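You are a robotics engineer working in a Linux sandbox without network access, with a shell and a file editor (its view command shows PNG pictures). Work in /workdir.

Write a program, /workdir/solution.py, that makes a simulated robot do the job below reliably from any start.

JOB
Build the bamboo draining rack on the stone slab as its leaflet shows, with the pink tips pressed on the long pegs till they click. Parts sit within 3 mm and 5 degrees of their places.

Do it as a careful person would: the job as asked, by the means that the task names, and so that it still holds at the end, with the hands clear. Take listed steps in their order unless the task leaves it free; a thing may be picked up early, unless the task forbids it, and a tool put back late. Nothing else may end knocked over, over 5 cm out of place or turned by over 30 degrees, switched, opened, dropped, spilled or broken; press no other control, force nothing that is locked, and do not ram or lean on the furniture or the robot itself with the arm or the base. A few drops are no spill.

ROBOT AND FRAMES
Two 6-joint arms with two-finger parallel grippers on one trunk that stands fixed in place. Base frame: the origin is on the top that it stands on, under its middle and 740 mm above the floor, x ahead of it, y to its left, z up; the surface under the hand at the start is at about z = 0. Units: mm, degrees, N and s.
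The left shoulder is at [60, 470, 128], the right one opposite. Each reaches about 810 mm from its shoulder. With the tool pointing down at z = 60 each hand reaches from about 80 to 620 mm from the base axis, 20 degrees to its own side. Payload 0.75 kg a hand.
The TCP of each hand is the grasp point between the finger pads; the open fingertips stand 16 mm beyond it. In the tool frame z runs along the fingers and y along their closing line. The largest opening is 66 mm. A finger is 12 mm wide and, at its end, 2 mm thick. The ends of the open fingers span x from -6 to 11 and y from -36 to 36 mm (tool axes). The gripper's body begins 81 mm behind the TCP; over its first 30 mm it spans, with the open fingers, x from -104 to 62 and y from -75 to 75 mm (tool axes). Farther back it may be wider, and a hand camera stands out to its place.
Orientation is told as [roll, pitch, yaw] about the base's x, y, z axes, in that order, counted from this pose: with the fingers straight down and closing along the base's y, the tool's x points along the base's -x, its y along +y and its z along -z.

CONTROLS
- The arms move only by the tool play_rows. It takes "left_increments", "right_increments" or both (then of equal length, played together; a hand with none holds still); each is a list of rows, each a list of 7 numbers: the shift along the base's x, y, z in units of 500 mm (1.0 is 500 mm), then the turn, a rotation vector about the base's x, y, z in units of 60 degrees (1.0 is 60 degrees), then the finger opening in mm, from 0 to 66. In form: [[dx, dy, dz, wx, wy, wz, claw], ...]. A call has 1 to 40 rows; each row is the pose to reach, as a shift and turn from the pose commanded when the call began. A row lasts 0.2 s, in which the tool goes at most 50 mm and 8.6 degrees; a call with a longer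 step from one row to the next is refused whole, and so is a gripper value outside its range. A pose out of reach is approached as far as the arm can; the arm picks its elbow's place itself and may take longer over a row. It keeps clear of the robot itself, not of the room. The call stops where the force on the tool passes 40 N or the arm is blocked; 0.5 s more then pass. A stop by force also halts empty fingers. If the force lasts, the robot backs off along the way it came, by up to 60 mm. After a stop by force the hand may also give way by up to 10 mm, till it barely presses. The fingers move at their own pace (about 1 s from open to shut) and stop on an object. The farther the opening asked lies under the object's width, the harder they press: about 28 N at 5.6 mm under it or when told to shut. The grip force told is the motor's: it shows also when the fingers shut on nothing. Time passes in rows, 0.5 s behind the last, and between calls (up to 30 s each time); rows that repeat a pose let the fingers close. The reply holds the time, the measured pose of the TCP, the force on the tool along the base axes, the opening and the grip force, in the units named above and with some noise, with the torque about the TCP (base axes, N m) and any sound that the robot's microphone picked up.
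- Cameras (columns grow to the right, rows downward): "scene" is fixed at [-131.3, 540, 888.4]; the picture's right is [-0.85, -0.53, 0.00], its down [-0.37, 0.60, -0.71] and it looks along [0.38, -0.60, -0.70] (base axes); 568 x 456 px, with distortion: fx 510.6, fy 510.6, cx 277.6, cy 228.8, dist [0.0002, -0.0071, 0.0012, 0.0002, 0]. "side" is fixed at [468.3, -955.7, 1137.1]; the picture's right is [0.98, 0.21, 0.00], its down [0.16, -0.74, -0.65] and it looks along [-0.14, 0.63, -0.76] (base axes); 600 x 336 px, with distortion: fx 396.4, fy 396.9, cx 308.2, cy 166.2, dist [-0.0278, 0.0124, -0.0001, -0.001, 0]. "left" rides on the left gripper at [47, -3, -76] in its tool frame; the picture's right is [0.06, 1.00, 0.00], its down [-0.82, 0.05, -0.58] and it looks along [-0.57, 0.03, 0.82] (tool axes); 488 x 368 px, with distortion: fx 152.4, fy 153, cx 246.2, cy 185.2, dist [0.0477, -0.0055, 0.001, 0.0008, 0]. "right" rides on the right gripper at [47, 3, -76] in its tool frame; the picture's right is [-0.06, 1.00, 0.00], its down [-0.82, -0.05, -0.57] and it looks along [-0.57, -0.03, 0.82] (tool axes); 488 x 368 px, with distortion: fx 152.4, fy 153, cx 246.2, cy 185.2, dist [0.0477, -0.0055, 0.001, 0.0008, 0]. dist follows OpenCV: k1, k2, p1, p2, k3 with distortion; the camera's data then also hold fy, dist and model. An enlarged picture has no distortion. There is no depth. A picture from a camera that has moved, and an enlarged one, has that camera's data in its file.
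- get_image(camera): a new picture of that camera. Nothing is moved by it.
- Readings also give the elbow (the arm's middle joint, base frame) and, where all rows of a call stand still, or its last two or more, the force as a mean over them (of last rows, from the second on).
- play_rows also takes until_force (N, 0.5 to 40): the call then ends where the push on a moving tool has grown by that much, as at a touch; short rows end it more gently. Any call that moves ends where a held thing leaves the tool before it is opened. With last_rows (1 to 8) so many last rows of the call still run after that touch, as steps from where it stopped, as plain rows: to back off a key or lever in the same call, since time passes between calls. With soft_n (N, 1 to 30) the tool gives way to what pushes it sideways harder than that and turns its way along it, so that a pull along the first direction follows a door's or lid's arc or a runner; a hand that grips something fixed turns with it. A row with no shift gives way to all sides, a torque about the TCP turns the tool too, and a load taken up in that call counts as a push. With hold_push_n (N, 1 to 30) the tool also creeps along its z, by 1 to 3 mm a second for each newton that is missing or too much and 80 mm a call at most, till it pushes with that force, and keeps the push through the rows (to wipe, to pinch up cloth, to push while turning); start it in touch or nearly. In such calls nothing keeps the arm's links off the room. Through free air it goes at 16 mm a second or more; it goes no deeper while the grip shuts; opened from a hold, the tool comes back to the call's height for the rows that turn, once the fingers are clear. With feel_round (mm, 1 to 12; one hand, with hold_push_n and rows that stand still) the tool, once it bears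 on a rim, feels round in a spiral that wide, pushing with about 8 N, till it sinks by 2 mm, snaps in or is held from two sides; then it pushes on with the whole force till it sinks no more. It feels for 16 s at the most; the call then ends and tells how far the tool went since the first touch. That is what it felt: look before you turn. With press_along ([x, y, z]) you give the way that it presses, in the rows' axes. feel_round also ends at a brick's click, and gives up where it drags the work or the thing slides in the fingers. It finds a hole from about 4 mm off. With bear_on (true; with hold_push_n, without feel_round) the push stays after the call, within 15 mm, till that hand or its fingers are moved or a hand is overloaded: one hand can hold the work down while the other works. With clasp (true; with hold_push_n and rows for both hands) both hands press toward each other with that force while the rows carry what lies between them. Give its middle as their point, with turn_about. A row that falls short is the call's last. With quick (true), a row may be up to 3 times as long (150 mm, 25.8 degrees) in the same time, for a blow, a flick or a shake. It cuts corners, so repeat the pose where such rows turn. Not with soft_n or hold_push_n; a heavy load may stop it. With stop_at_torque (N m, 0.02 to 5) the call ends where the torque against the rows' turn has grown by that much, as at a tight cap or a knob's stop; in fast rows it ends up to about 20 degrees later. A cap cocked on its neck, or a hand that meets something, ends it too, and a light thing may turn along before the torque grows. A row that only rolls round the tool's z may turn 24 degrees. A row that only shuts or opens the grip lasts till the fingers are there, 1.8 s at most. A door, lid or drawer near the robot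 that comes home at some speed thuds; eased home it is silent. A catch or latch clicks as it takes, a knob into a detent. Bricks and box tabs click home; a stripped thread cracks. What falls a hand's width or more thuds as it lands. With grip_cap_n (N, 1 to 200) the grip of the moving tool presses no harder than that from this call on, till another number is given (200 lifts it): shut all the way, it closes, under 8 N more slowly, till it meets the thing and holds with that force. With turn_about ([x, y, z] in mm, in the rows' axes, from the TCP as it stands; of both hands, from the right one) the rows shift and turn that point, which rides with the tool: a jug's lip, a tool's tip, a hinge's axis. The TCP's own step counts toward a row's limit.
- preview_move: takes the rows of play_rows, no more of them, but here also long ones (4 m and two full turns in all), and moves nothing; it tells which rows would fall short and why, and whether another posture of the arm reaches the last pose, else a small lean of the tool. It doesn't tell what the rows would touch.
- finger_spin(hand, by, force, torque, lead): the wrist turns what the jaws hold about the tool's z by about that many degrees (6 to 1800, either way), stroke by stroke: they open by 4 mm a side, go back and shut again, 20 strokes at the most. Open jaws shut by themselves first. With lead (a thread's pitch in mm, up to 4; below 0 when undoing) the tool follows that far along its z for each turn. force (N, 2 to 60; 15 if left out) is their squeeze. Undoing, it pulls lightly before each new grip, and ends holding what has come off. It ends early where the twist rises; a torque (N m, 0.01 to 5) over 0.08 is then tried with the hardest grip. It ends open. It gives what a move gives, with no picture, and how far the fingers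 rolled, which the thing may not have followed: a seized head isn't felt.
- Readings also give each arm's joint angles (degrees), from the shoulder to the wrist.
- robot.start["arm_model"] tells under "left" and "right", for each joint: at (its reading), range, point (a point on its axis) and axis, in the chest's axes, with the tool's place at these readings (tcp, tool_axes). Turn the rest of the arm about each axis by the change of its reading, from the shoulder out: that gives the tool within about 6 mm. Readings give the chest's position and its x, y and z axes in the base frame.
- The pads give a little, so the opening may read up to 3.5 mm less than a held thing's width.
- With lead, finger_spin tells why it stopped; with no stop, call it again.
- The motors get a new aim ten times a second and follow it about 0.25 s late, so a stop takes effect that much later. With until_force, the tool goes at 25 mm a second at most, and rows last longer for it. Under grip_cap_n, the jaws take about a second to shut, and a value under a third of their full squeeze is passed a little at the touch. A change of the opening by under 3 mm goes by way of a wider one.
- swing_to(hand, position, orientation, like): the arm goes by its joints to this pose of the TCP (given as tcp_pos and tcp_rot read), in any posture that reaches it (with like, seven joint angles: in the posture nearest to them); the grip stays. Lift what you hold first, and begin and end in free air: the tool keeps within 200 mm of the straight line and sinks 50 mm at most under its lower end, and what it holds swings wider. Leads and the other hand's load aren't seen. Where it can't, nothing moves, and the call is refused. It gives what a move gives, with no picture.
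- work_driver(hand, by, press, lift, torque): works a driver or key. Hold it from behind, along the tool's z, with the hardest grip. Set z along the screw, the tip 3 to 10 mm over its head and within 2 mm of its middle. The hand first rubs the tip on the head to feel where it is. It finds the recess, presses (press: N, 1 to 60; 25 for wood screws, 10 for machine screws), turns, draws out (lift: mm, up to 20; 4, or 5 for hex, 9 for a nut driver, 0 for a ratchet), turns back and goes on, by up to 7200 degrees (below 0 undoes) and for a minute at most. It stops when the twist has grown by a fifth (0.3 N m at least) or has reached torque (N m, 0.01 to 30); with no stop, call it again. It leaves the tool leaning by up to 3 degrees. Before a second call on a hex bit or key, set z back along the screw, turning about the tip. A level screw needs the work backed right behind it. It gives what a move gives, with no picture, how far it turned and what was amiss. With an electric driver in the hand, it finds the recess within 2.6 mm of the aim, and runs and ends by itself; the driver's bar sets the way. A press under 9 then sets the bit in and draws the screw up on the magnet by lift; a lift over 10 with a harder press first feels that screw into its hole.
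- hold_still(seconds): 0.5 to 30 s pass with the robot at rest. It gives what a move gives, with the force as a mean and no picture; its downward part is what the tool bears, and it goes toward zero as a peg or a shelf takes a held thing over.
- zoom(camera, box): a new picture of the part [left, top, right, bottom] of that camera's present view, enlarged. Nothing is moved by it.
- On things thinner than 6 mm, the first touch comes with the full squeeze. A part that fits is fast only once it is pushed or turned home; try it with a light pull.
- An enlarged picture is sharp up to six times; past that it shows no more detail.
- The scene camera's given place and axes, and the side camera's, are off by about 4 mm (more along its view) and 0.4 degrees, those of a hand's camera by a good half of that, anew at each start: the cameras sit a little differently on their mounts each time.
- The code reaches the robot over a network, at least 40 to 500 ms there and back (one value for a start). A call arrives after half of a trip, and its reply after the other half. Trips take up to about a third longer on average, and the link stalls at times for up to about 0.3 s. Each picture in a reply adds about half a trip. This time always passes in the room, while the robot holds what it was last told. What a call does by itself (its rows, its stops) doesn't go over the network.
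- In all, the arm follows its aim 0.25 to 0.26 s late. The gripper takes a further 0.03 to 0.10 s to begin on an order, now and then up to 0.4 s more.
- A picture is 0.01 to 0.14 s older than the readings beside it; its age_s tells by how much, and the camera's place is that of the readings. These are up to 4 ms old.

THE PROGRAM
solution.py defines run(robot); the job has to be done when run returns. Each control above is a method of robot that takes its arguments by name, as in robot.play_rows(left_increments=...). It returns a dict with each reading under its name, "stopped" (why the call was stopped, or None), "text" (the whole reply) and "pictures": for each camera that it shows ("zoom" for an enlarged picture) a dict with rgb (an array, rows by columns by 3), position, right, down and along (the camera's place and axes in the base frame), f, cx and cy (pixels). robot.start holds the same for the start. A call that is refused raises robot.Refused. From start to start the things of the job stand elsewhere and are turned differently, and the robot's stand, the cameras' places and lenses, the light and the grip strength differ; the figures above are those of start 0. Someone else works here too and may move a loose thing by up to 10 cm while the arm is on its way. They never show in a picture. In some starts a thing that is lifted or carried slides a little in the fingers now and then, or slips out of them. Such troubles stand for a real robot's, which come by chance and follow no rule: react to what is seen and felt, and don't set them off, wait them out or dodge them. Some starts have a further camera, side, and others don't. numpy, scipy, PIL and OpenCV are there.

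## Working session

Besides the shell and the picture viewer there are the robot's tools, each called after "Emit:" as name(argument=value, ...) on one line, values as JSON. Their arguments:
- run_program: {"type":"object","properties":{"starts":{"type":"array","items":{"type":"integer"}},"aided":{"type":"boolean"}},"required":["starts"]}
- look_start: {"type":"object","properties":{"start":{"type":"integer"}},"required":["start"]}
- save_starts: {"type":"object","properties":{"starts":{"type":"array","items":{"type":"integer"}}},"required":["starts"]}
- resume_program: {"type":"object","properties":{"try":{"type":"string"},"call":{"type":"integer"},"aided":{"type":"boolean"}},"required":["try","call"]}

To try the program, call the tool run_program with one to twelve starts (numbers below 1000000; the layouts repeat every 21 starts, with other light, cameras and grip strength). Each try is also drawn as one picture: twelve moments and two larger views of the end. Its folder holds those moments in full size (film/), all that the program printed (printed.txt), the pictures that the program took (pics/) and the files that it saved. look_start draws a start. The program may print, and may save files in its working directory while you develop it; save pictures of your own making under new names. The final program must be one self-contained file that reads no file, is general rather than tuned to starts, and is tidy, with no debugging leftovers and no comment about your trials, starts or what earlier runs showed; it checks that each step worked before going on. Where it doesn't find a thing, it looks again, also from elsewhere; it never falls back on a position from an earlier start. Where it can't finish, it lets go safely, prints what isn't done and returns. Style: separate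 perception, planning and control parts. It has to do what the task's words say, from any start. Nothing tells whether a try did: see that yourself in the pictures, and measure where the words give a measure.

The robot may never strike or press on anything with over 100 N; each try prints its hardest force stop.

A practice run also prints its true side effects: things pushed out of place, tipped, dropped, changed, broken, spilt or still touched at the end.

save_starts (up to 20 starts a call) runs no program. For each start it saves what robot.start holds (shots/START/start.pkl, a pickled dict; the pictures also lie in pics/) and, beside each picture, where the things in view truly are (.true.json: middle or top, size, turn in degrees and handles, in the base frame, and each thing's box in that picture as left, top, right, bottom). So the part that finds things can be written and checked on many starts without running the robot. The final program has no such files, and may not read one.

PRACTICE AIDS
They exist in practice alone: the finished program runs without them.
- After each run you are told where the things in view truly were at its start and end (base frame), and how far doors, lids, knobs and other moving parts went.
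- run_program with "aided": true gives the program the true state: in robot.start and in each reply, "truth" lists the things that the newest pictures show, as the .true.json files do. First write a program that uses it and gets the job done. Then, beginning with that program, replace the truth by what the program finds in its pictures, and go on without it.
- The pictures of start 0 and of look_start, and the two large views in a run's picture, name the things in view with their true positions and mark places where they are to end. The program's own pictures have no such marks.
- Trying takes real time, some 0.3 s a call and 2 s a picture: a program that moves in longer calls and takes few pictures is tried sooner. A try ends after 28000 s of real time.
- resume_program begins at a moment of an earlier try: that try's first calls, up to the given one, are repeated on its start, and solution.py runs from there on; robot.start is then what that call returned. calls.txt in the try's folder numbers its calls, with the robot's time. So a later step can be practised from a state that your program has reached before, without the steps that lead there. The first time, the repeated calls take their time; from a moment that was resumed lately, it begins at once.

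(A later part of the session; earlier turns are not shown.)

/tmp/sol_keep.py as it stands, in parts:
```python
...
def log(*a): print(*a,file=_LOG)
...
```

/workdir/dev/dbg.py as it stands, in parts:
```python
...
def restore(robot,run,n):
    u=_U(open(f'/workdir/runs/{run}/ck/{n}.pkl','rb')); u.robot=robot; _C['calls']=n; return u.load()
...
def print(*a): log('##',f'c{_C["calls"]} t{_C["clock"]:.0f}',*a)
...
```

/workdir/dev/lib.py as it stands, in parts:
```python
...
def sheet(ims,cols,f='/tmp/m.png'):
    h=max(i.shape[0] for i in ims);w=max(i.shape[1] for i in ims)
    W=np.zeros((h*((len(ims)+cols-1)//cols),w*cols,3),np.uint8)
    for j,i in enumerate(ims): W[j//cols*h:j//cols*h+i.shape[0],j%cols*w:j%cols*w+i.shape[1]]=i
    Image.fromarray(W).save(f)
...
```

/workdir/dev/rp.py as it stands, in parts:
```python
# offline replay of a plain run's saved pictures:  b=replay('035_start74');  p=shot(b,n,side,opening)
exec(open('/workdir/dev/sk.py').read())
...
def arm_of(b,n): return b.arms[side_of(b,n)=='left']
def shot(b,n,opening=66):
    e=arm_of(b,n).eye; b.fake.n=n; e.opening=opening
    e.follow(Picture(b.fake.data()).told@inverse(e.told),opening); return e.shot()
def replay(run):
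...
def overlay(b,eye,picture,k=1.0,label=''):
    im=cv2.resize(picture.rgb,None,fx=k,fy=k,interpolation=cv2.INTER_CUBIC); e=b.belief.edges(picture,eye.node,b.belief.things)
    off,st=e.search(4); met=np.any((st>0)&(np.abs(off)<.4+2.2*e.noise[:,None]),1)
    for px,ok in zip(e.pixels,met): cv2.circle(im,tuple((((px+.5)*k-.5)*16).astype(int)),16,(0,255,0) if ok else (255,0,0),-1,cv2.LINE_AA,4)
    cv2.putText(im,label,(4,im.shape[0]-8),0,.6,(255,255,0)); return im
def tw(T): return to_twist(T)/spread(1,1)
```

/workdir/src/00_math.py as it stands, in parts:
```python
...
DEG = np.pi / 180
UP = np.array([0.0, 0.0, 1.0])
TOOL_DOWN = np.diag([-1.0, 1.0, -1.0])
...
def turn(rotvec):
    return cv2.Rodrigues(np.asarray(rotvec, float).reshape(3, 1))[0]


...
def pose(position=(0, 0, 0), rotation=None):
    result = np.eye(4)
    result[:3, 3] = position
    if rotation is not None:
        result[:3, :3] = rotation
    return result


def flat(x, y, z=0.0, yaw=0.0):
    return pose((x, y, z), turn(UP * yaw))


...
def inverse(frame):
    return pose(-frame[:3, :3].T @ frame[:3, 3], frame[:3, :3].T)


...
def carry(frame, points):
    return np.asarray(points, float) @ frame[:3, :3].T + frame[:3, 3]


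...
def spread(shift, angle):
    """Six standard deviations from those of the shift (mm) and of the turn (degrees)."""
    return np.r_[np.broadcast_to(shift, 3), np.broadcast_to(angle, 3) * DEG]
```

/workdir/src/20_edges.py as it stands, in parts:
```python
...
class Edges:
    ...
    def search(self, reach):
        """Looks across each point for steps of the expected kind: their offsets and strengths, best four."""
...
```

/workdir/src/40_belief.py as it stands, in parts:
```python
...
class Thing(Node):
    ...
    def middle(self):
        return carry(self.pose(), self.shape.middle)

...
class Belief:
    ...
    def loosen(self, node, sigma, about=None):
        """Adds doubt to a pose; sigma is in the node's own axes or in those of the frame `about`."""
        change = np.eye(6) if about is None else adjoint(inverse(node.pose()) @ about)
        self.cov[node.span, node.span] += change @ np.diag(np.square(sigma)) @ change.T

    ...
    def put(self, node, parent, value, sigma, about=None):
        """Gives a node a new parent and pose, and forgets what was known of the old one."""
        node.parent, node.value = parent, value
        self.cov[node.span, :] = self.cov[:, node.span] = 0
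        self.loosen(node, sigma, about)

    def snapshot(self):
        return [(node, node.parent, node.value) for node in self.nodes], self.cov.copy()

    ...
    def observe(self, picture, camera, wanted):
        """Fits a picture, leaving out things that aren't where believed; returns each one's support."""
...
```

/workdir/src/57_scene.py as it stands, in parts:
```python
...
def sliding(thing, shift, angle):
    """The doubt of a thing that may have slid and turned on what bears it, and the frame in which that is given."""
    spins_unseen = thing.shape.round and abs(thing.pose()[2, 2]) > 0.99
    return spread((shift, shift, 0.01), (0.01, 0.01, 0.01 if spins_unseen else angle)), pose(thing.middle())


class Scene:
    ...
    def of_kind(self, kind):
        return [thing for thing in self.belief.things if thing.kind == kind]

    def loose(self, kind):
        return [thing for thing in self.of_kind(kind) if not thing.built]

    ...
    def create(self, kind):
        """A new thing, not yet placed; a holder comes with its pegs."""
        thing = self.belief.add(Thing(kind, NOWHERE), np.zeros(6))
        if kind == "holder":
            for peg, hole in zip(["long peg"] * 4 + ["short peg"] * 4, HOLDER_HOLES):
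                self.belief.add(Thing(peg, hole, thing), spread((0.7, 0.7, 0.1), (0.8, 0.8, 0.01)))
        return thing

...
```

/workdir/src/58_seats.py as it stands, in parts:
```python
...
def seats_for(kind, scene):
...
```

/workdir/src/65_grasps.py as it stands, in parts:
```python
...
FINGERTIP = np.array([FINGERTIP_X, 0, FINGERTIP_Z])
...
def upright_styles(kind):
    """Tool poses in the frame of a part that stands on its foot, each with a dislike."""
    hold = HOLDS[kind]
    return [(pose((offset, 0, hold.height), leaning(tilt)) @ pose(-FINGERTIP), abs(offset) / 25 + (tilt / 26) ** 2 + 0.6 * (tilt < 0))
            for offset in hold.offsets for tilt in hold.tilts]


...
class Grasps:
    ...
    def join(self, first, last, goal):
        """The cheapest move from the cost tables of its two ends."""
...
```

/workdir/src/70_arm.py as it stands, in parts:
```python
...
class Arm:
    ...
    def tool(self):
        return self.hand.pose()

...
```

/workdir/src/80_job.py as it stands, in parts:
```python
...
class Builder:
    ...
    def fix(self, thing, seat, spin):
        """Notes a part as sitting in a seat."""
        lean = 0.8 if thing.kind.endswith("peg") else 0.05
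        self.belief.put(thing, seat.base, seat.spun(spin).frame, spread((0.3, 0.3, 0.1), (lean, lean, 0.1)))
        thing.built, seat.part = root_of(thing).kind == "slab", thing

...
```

```bash
cd /workdir && cat > /tmp/r74.py <<'E'
exec(open('/workdir/dev/rp.py').read())
ims=[]
for s in sys.argv[1:]:
    b=replay('035_start'+s); nm=b.fake.names; ks=sorted(nm)
    done=0
    for n in ks[19:60]:
        if nm[n]=='zoom': continue
        arm=arm_of(b,n); e=arm.eye; p=shot(b,n,42); tip=carry(arm.tool(),FINGERTIP)
        rails=[r for r in b.scene.of_kind('rail') if np.linalg.norm(carry(r.pose(),(18,0,0))[:2]-tip[:2])<14 and tip[2]<85 and not r.built]
        if not rails: continue
        r=rails[0]; r.built=True; b.belief.loosen(r,*sliding(r,1.2,.5)); before=b.belief.snapshot(); out=[]
        for k in (-2,-1,0,1,2):
            r.value=r.value@flat(45*k,0); sup=e.observe(p,[r]); out.append(round(sup.get(r,-1),2))
            if s=='74' and not done and k in(0,2,-2): ims.append(overlay(b,e,p,1.1,f'{n} shift {45*k}'))
            b.belief.restore(before)
        done=1; print(s,n,out,'looks to dowel' if (inverse(r.pose())@e.node.pose())[0,2]>0 else 'looks to notches',flush=True)
if ims: sheet(ims,3)
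E
python3 /tmp/r74.py 74 20 75 76 77 & python3 /tmp/r74.py 78 79 80 81 82; wait
```

```text
78 132 [0.38, 0.55, 0.9, 0.6, 0.57] looks to dowel
74 97 [0.31, 0.6, 0.68, 0.8, 0.89] looks to dowel
20 131 [0.33, 0.59, 0.99, 0.62, 0.52] looks to dowel
79 125 [0.36, 0.6, 0.9, 0.6, 0.51] looks to dowel
75 130 [0.36, 0.57, 0.95, 0.6, 0.47] looks to dowel
80 127 [0.35, 0.58, 0.91, 0.63, 0.49] looks to dowel
76 128 [0.36, 0.6, 0.97, 0.63, 0.49] looks to dowel
82 109 [0.32, 0.48, 0.98, 0.52, 0.42] looks to dowel
```

View /tmp/m.png

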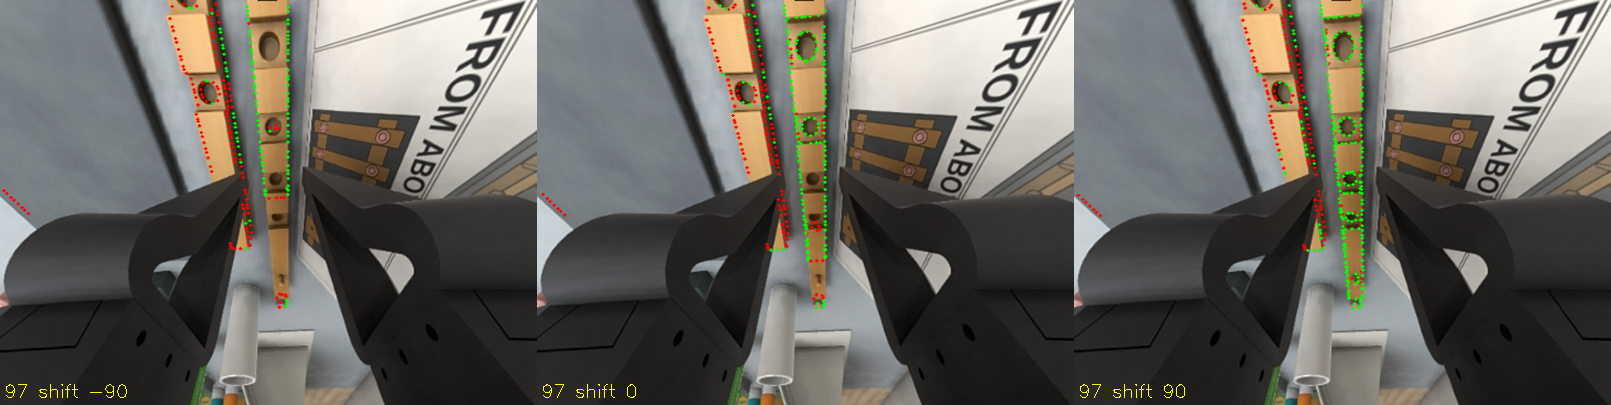

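```bash
cd /workdir && cat >> dev/rp.py <<'E'
def build_up(b,kinds):
    for kind in kinds:
        for seat,t in zip(seats_for(kind,b.scene),b.scene.loose(kind)): b.fix(t,seat,0)
E
cat > /tmp/r76.py <<'E'
exec(open('/workdir/dev/rp.py').read())
b=replay('035_start76'); build_up(b,['rail','bar','plate','long peg','tip']); arm=b.arms[0]; e=arm.eye
for n in (613,614): e.observe(shot(b,n,32),b.belief.things)
peg=max(b.scene.of_kind('short peg'),key=lambda t:t.middle()[0])
print(tw(inverse(peg.pose())@arm.tool()@pose(rotation=TOOL_DOWN)))
g=upright_styles('short peg')[1][0]
b.belief.put(peg,arm.hand,inverse(g),spread((1.0,.35,1.0),(.5,1.2,.5)),arm.tool()); arm.held=peg
base=b.belief.snapshot(); ims=[]
for pair in ((622,623),(628,629),(634,635),(640,641)):
    b.belief.restore(base); ps=[shot(b,n,11) for n in pair]; before=b.belief.snapshot()
    for slide,drop in ((2,0),(6,0),(15,0),(15,0),(6,12),(6,24),(6,36)):
        b.belief.restore(before); t0=time.time()
        down=-UP@arm.tool()[:3,:3]*(1,0,1)
        peg.value=pose(drop*down)@peg.value
        b.belief.loosen(peg,spread((slide,.1,slide),(.2,1.3*slide,.2)),arm.tool())
        sup=[e.observe(p,b.belief.things) for p in ps]
        print(pair,slide,drop,[round(s.get(peg,-1),2) for s in sup],tw(g@peg.value),round(time.time()-t0,1))
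        if pair[0]==622 and (slide,drop) in((15,0),(6,24)): ims.append(overlay(b,e,ps[1],1,f'{slide} {drop}'))
sheet(ims,3)
E
python3 /tmp/r76.py
```

```text
[ -1.53  -0.2  124.03   1.06 -12.3   -0.02]
(622, 623) 2 0 [0.15, 0.18] [-0.  0.  0.  0.  0.  0.] 0.3
(622, 623) 6 0 [0.14, 0.2] [-0.  0.  0.  0.  0.  0.] 0.3
(622, 623) 15 0 [0.15, 0.16] [-0.  0.  0.  0.  0.  0.] 0.3
(622, 623) 15 0 [0.15, 0.16] [-0.  0.  0.  0.  0.  0.] 0.3
(622, 623) 6 12 [0.28, 0.28] [ -0.2   0.  -12.    0.    0.    0. ] 0.3
(622, 623) 6 24 [0.41, 0.45] [ -6.39  -2.95 -19.99  -2.     1.01   0.  ] 0.2
(622, 623) 6 36 [0.22, 0.27] [ -0.6    0.   -35.99   0.     0.     0.  ] 0.3
(628, 629) 2 0 [0.16, 0.18] [-0.  0.  0.  0.  0.  0.] 0.3
(628, 629) 6 0 [0.16, 0.15] [-0.  0.  0.  0.  0.  0.] 0.3
(628, 629) 15 0 [0.13, 0.17] [-0.  0.  0.  0.  0.  0.] 0.3
(628, 629) 15 0 [0.13, 0.17] [-0.  0.  0.  0.  0.  0.] 0.3
(628, 629) 6 12 [0.31, 0.24] [ -5.73  -2.82 -10.85  -1.81   2.56   0.01] 0.2
(628, 629) 6 24 [0.49, 0.49] [-14.27  -3.37 -20.6   -2.19   7.66   0.03] 0.3
(628, 629) 6 36 [0.23, 0.19] [ -0.64   0.   -35.99   0.     0.     0.  ] 0.3
(634, 635) 2 0 [0.16, 0.14] [-0.  0.  0.  0.  0.  0.] 0.3
(634, 635) 6 0 [0.16, 0.16] [-0.  0.  0.  0.  0.  0.] 0.3
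(634, 635) 15 0 [0.32, 0.2] [-9.88 -1.7  17.16 -1.13 18.71  0.01] 0.2
(634, 635) 15 0 [0.32, 0.2] [-9.88 -1.7  17.16 -1.13 18.71  0.01] 0.2
(634, 635) 6 12 [0.31, 0.26] [ -3.86  -2.53 -10.51  -1.61   1.05   0.  ] 0.2
(634, 635) 6 24 [0.4, 0.45] [ -3.18  -2.78 -20.26  -1.78  -1.25   0.01] 0.2
(634, 635) 6 36 [0.27, 0.17] [ -0.42   0.   -36.     0.     0.     0.  ] 0.3
(640, 641) 2 0 [0.16, 0.18] [-0.  0.  0.  0.  0.  0.] 0.2
(640, 641) 6 0 [0.16, 0.14] [-0.  0.  0.  0.  0.  0.] 0.2
(640, 641) 15 0 [0.12, 0.17] [-0.  0.  0.  0.  0.  0.] 0.2
(640, 641) 15 0 [0.12, 0.17] [-0.  0.  0.  0.  0.  0.] 0.2
(640, 641) 6 12 [0.35, 0.24] [ -4.98  -2.71 -10.87  -1.69   1.95   0.01] 0.2
(640, 641) 6 24 [0.4, 0.45] [ -4.06  -2.85 -20.41  -1.83  -0.46   0.01] 0.2
(640, 641) 6 36 [0.27, 0.3] [ -0.4   0.  -36.    0.    0.    0. ] 0.3
```

View /tmp/m.png

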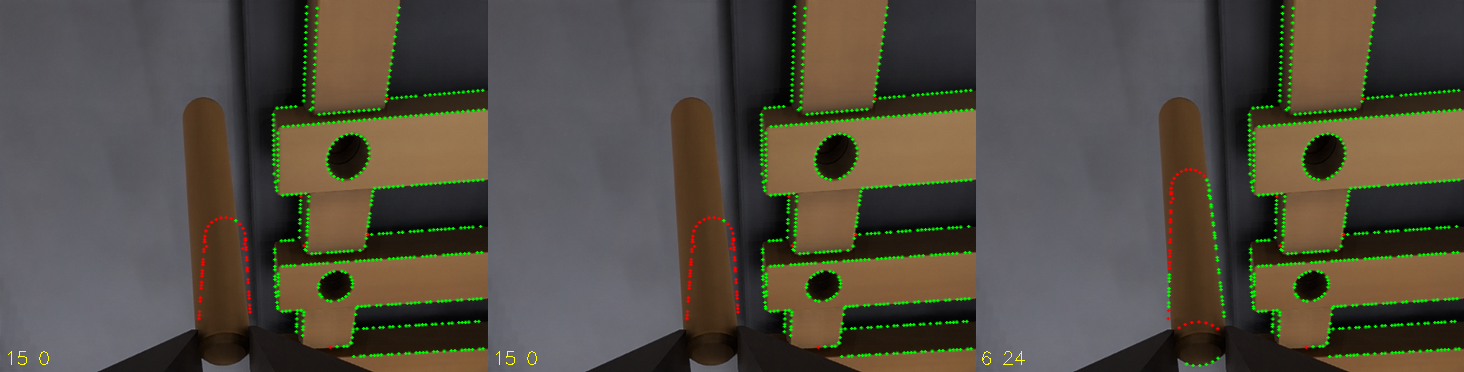

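```bash
cd /workdir && python3 - <<'E'
s=open('/tmp/r76.py').read()
i=s.index('for pair in')
s=s[:i]+'''
for pair in ((622,623),(628,629),(634,635),(640,641),(749,750)):
    b.belief.restore(base); ps=[shot(b,n,11) for n in pair]; before=b.belief.snapshot(); res=[]
    for drop in (0,18):
      for swing in (0,15,-15,30,-30,50,-50):
        b.belief.restore(before)
        down=-UP@arm.tool()[:3,:3]*(1,0,1)
        peg.value=pose(FINGERTIP,turn((0,swing*DEG,0)))@pose(drop*down-FINGERTIP)@peg.value
        b.belief.loosen(peg,spread((7,.1,7),(.2,9,.2)),arm.tool())
        sup=[e.observe(p,b.belief.things) for p in ps]
        m=np.mean([s.get(peg,0) for s in sup]); res.append((m,drop,swing,tw(g@peg.value),b.belief.snapshot()))
    print(pair,' '.join(f'{r[0]:.2f}' for r in res)); res.sort(key=lambda r:-r[0])
    for r in res[:3]: print('   ',round(r[0],2),r[1:4])
    b.belief.restore(res[0][4]); ims.append(overlay(b,e,ps[1],.7,str(pair)))
sheet(ims,5)
'''
open('/tmp/r76.py','w').write(s)
E
python3 /tmp/r76.py
```

```text
[ -1.53  -0.2  124.03   1.06 -12.3   -0.02]
(622, 623) 0.16 0.16 0.17 0.19 0.13 0.14 0.20 0.29 0.79 0.20 0.36 0.35 0.33 0.07
    0.79 (18, 15, array([-27.09,  -3.61, -14.91,  -2.57,  22.91,   0.36]))
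    0.36 (18, 30, array([-50.9 ,  -0.97,  -4.92,  -0.51,  41.51,   0.13]))
    0.35 (18, -30, array([ 28.76,  -0.12, -11.77,  -0.14, -26.52,  -0.03]))
(628, 629) 0.15 0.20 0.17 0.52 0.11 0.21 0.19 0.29 0.84 0.40 0.40 0.47 0.33 0.06
    0.84 (18, 15, array([-26.88,  -3.66, -15.93,  -2.5 ,  23.57,   0.35]))
    0.52 (0, 30, array([-31.69,  -1.73,   4.23,  -1.04,  37.55,   0.28]))
    0.47 (18, -30, array([ 31.51,  -0.09,  -8.2 ,  -0.05, -29.96,  -0.01]))
(634, 635) 0.15 0.21 0.16 0.19 0.12 0.20 0.20 0.26 0.82 0.37 0.34 0.41 0.27 0.06
    0.82 (18, 15, array([-26.65,  -3.7 , -16.6 ,  -2.52,  23.25,   0.36]))
    0.41 (18, -30, array([ 32.89,  -0.12, -10.82,  -0.09, -29.4 ,  -0.01]))
    0.37 (18, -15, array([ 10.85,  -1.53,  -9.52,  -0.88, -16.61,  -0.11]))
(640, 641) 0.15 0.20 0.20 0.18 0.14 0.10 0.20 0.26 0.83 0.25 0.34 0.39 0.29 0.07
    0.83 (18, 15, array([-26.61,  -3.62, -16.2 ,  -2.4 ,  23.79,   0.34]))
    0.39 (18, -30, array([ 33.21,   0.14, -10.47,   0.08, -29.72,   0.03]))
    0.34 (18, 30, array([-51.38,  -0.75,  -4.33,  -0.42,  41.35,   0.11]))
(749, 750) 0.17 0.58 0.14 0.73 0.09 0.42 0.12 0.33 0.86 0.25 0.74 0.21 0.44 0.11
    0.86 (18, 15, array([-20.69,  -1.94, -18.35,  -1.2 ,  18.31,   0.17]))
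    0.74 (18, 30, array([-20.37,  -1.89, -19.18,  -1.09,  17.65,   0.28]))
    0.73 (0, 30, array([-21.33,  -1.76, -15.94,  -1.  ,  19.67,   0.27]))
```

View /tmp/m.png

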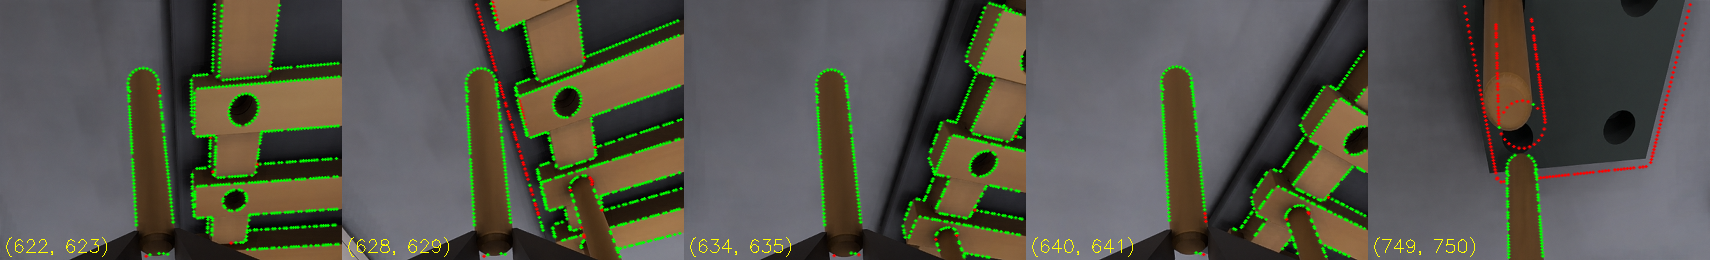

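```bash
cd /workdir && python3 - <<'E'
import glob,re,numpy as np
for f in sorted(glob.glob('runs/03[0-4]_start*/log.txt')):
    last=''
    for l in open(f,errors='ignore'):
        if l.startswith('PICK'): last=l
        m=re.match(r'\s+SIGHT(\d) ([a-z ]+) ([\d.]+) slid \[(.*)\]',l)
        if m:
            v=np.array(m[4].split(),float)
            if np.linalg.norm(v[:3])>3.5 or abs(v[4])>4 or float(m[3])<.5: print(f[5:16],m[1],m[2],m[3],v.round(1),re.search(r'tilt \d+',last)[0], re.search(r'cost [\d.]+',last)[0])
E
python3 - <<'E'
s=open('/tmp/r76.py').read()
s=s.replace('(0,15,-15,30,-30,50,-50)','(0,20,-20)').replace('spread((7,.1,7),(.2,9,.2))','spread((8,.3,8),(1.5,11,1.5))').replace('res[:3]','res[:1]')
open('/tmp/r76.py','w').write(s)
E
python3 /tmp/r76.py
```

```text
030_start0/ 3 long peg 1.00 [ 6.6  0.1 -3.6 -0.1 -1.3 -0.3] tilt 100 cost 6.3
030_start17 2 short peg 0.47 [-0.   0.  -0.1  0.1 -0.1  0. ] tilt 0 cost 0.0
030_start3/ 2 short peg 0.27 [ 0. -0. -0.  0. -0. -0.] tilt 12 cost 0.4
030_start3/ 2 short peg 0.28 [-0.1 -0.   0.   0.  -0.1 -0. ] tilt 0 cost 0.1
030_start4/ 3 long peg 0.89 [ 2.5  0.2 -3.1  0.2 -0.3 -0. ] tilt 12 cost 0.4
030_start4/ 2 long peg 0.48 [-0.2  0.1  0.2 -0.  -0.2  0. ] tilt 0 cost 0.1
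030_start4/ 3 tip 0.45 [ 0.6 -0.  -0.8  0.   0.6 -0. ] tilt 60 cost 5.0
030_start4/ 2 short peg 0.34 [ 0.  -0.  -0.1 -0.  -0.1  0. ] tilt 0 cost 1.2
032_start52 2 long peg 0.48 [-0.3  0.  -0.2 -0.   0.4  0. ] tilt 0 cost 0.0
032_start54 3 plate 0.70 [  3.6   0.1  -3.9  -0.1 -19.8  -0. ] tilt 30 cost 11.2
032_start54 3 long peg 0.91 [ 2.8  0.2 -4.2 -0.  -0.2  0. ] tilt 12 cost 0.7
032_start54 2 long peg 0.49 [-0.2  0.  -0.2 -0.   0.1  0. ] tilt 0 cost 0.1
032_start54 2 short peg 0.46 [ 0.2  0.  -0.3 -0.1 -0.2  0. ] tilt 0 cost 0.1
032_start57 3 plate 0.96 [ 0.   0.1 -3.7  0.  -0.4 -0. ] tilt 0 cost 0.1
032_start61 2 long peg 0.46 [ 0.1  0.1 -0.2  0.   0.2  0. ] tilt 0 cost 0.2
034_start64 2 long peg 0.46 [ 0.2  0.1 -0.3  0.   0.1  0. ] tilt 0 cost 0.3
034_start64 2 short peg 0.38 [ 0.1 -0.  -0.2 -0.  -0.2 -0. ] tilt 0 cost 1.2
034_start65 2 long peg 0.47 [ 0.3  0.  -0.5 -0.1 -0.3  0. ] tilt 0 cost 0.2
034_start69 3 plate 0.99 [-0.1 -0.  -7.2 -0.4  0.  -0.2] tilt 0 cost 0.1
034_start70 3 rail 0.88 [-0.7  0.1 -1.5  0.1  4.6 -0.1] tilt 0 cost 1.0
034_start72 2 long peg 0.49 [-0.   0.  -0.2  0.  -0.7  0. ] tilt 0 cost 0.0
034_start73 3 tip 0.88 [-1.9 -0.   3.1 -0.1 -7.3  0.2] tilt 60 cost 5.0
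[ -1.53  -0.2  124.03   1.06 -12.3   -0.02]
(622, 623) 0.20 0.27 0.20 0.28 0.83 0.30
    0.83 (18, 20, array([-26.67,  -4.06, -16.27,  -2.89,  22.75,   0.83]))
(628, 629) 0.18 0.27 0.20 0.32 0.85 0.40
    0.85 (18, 20, array([-26.67,  -3.93, -16.72,  -2.7 ,  23.  ,   0.63]))
(634, 635) 0.21 0.27 0.20 0.33 0.85 0.40
    0.85 (18, 20, array([-26.2 ,  -4.01, -17.33,  -2.8 ,  22.41,   0.69]))
(640, 641) 0.18 0.26 0.22 0.31 0.84 0.39
    0.84 (18, 20, array([-26.33,  -3.97, -17.33,  -2.68,  23.52,   0.53]))
(749, 750) 0.24 0.25 0.10 0.40 0.34 0.28
    0.4 (18, 0, array([-12.22,  -2.38, -22.88,  -1.63,   6.93,  -0.03]))
```

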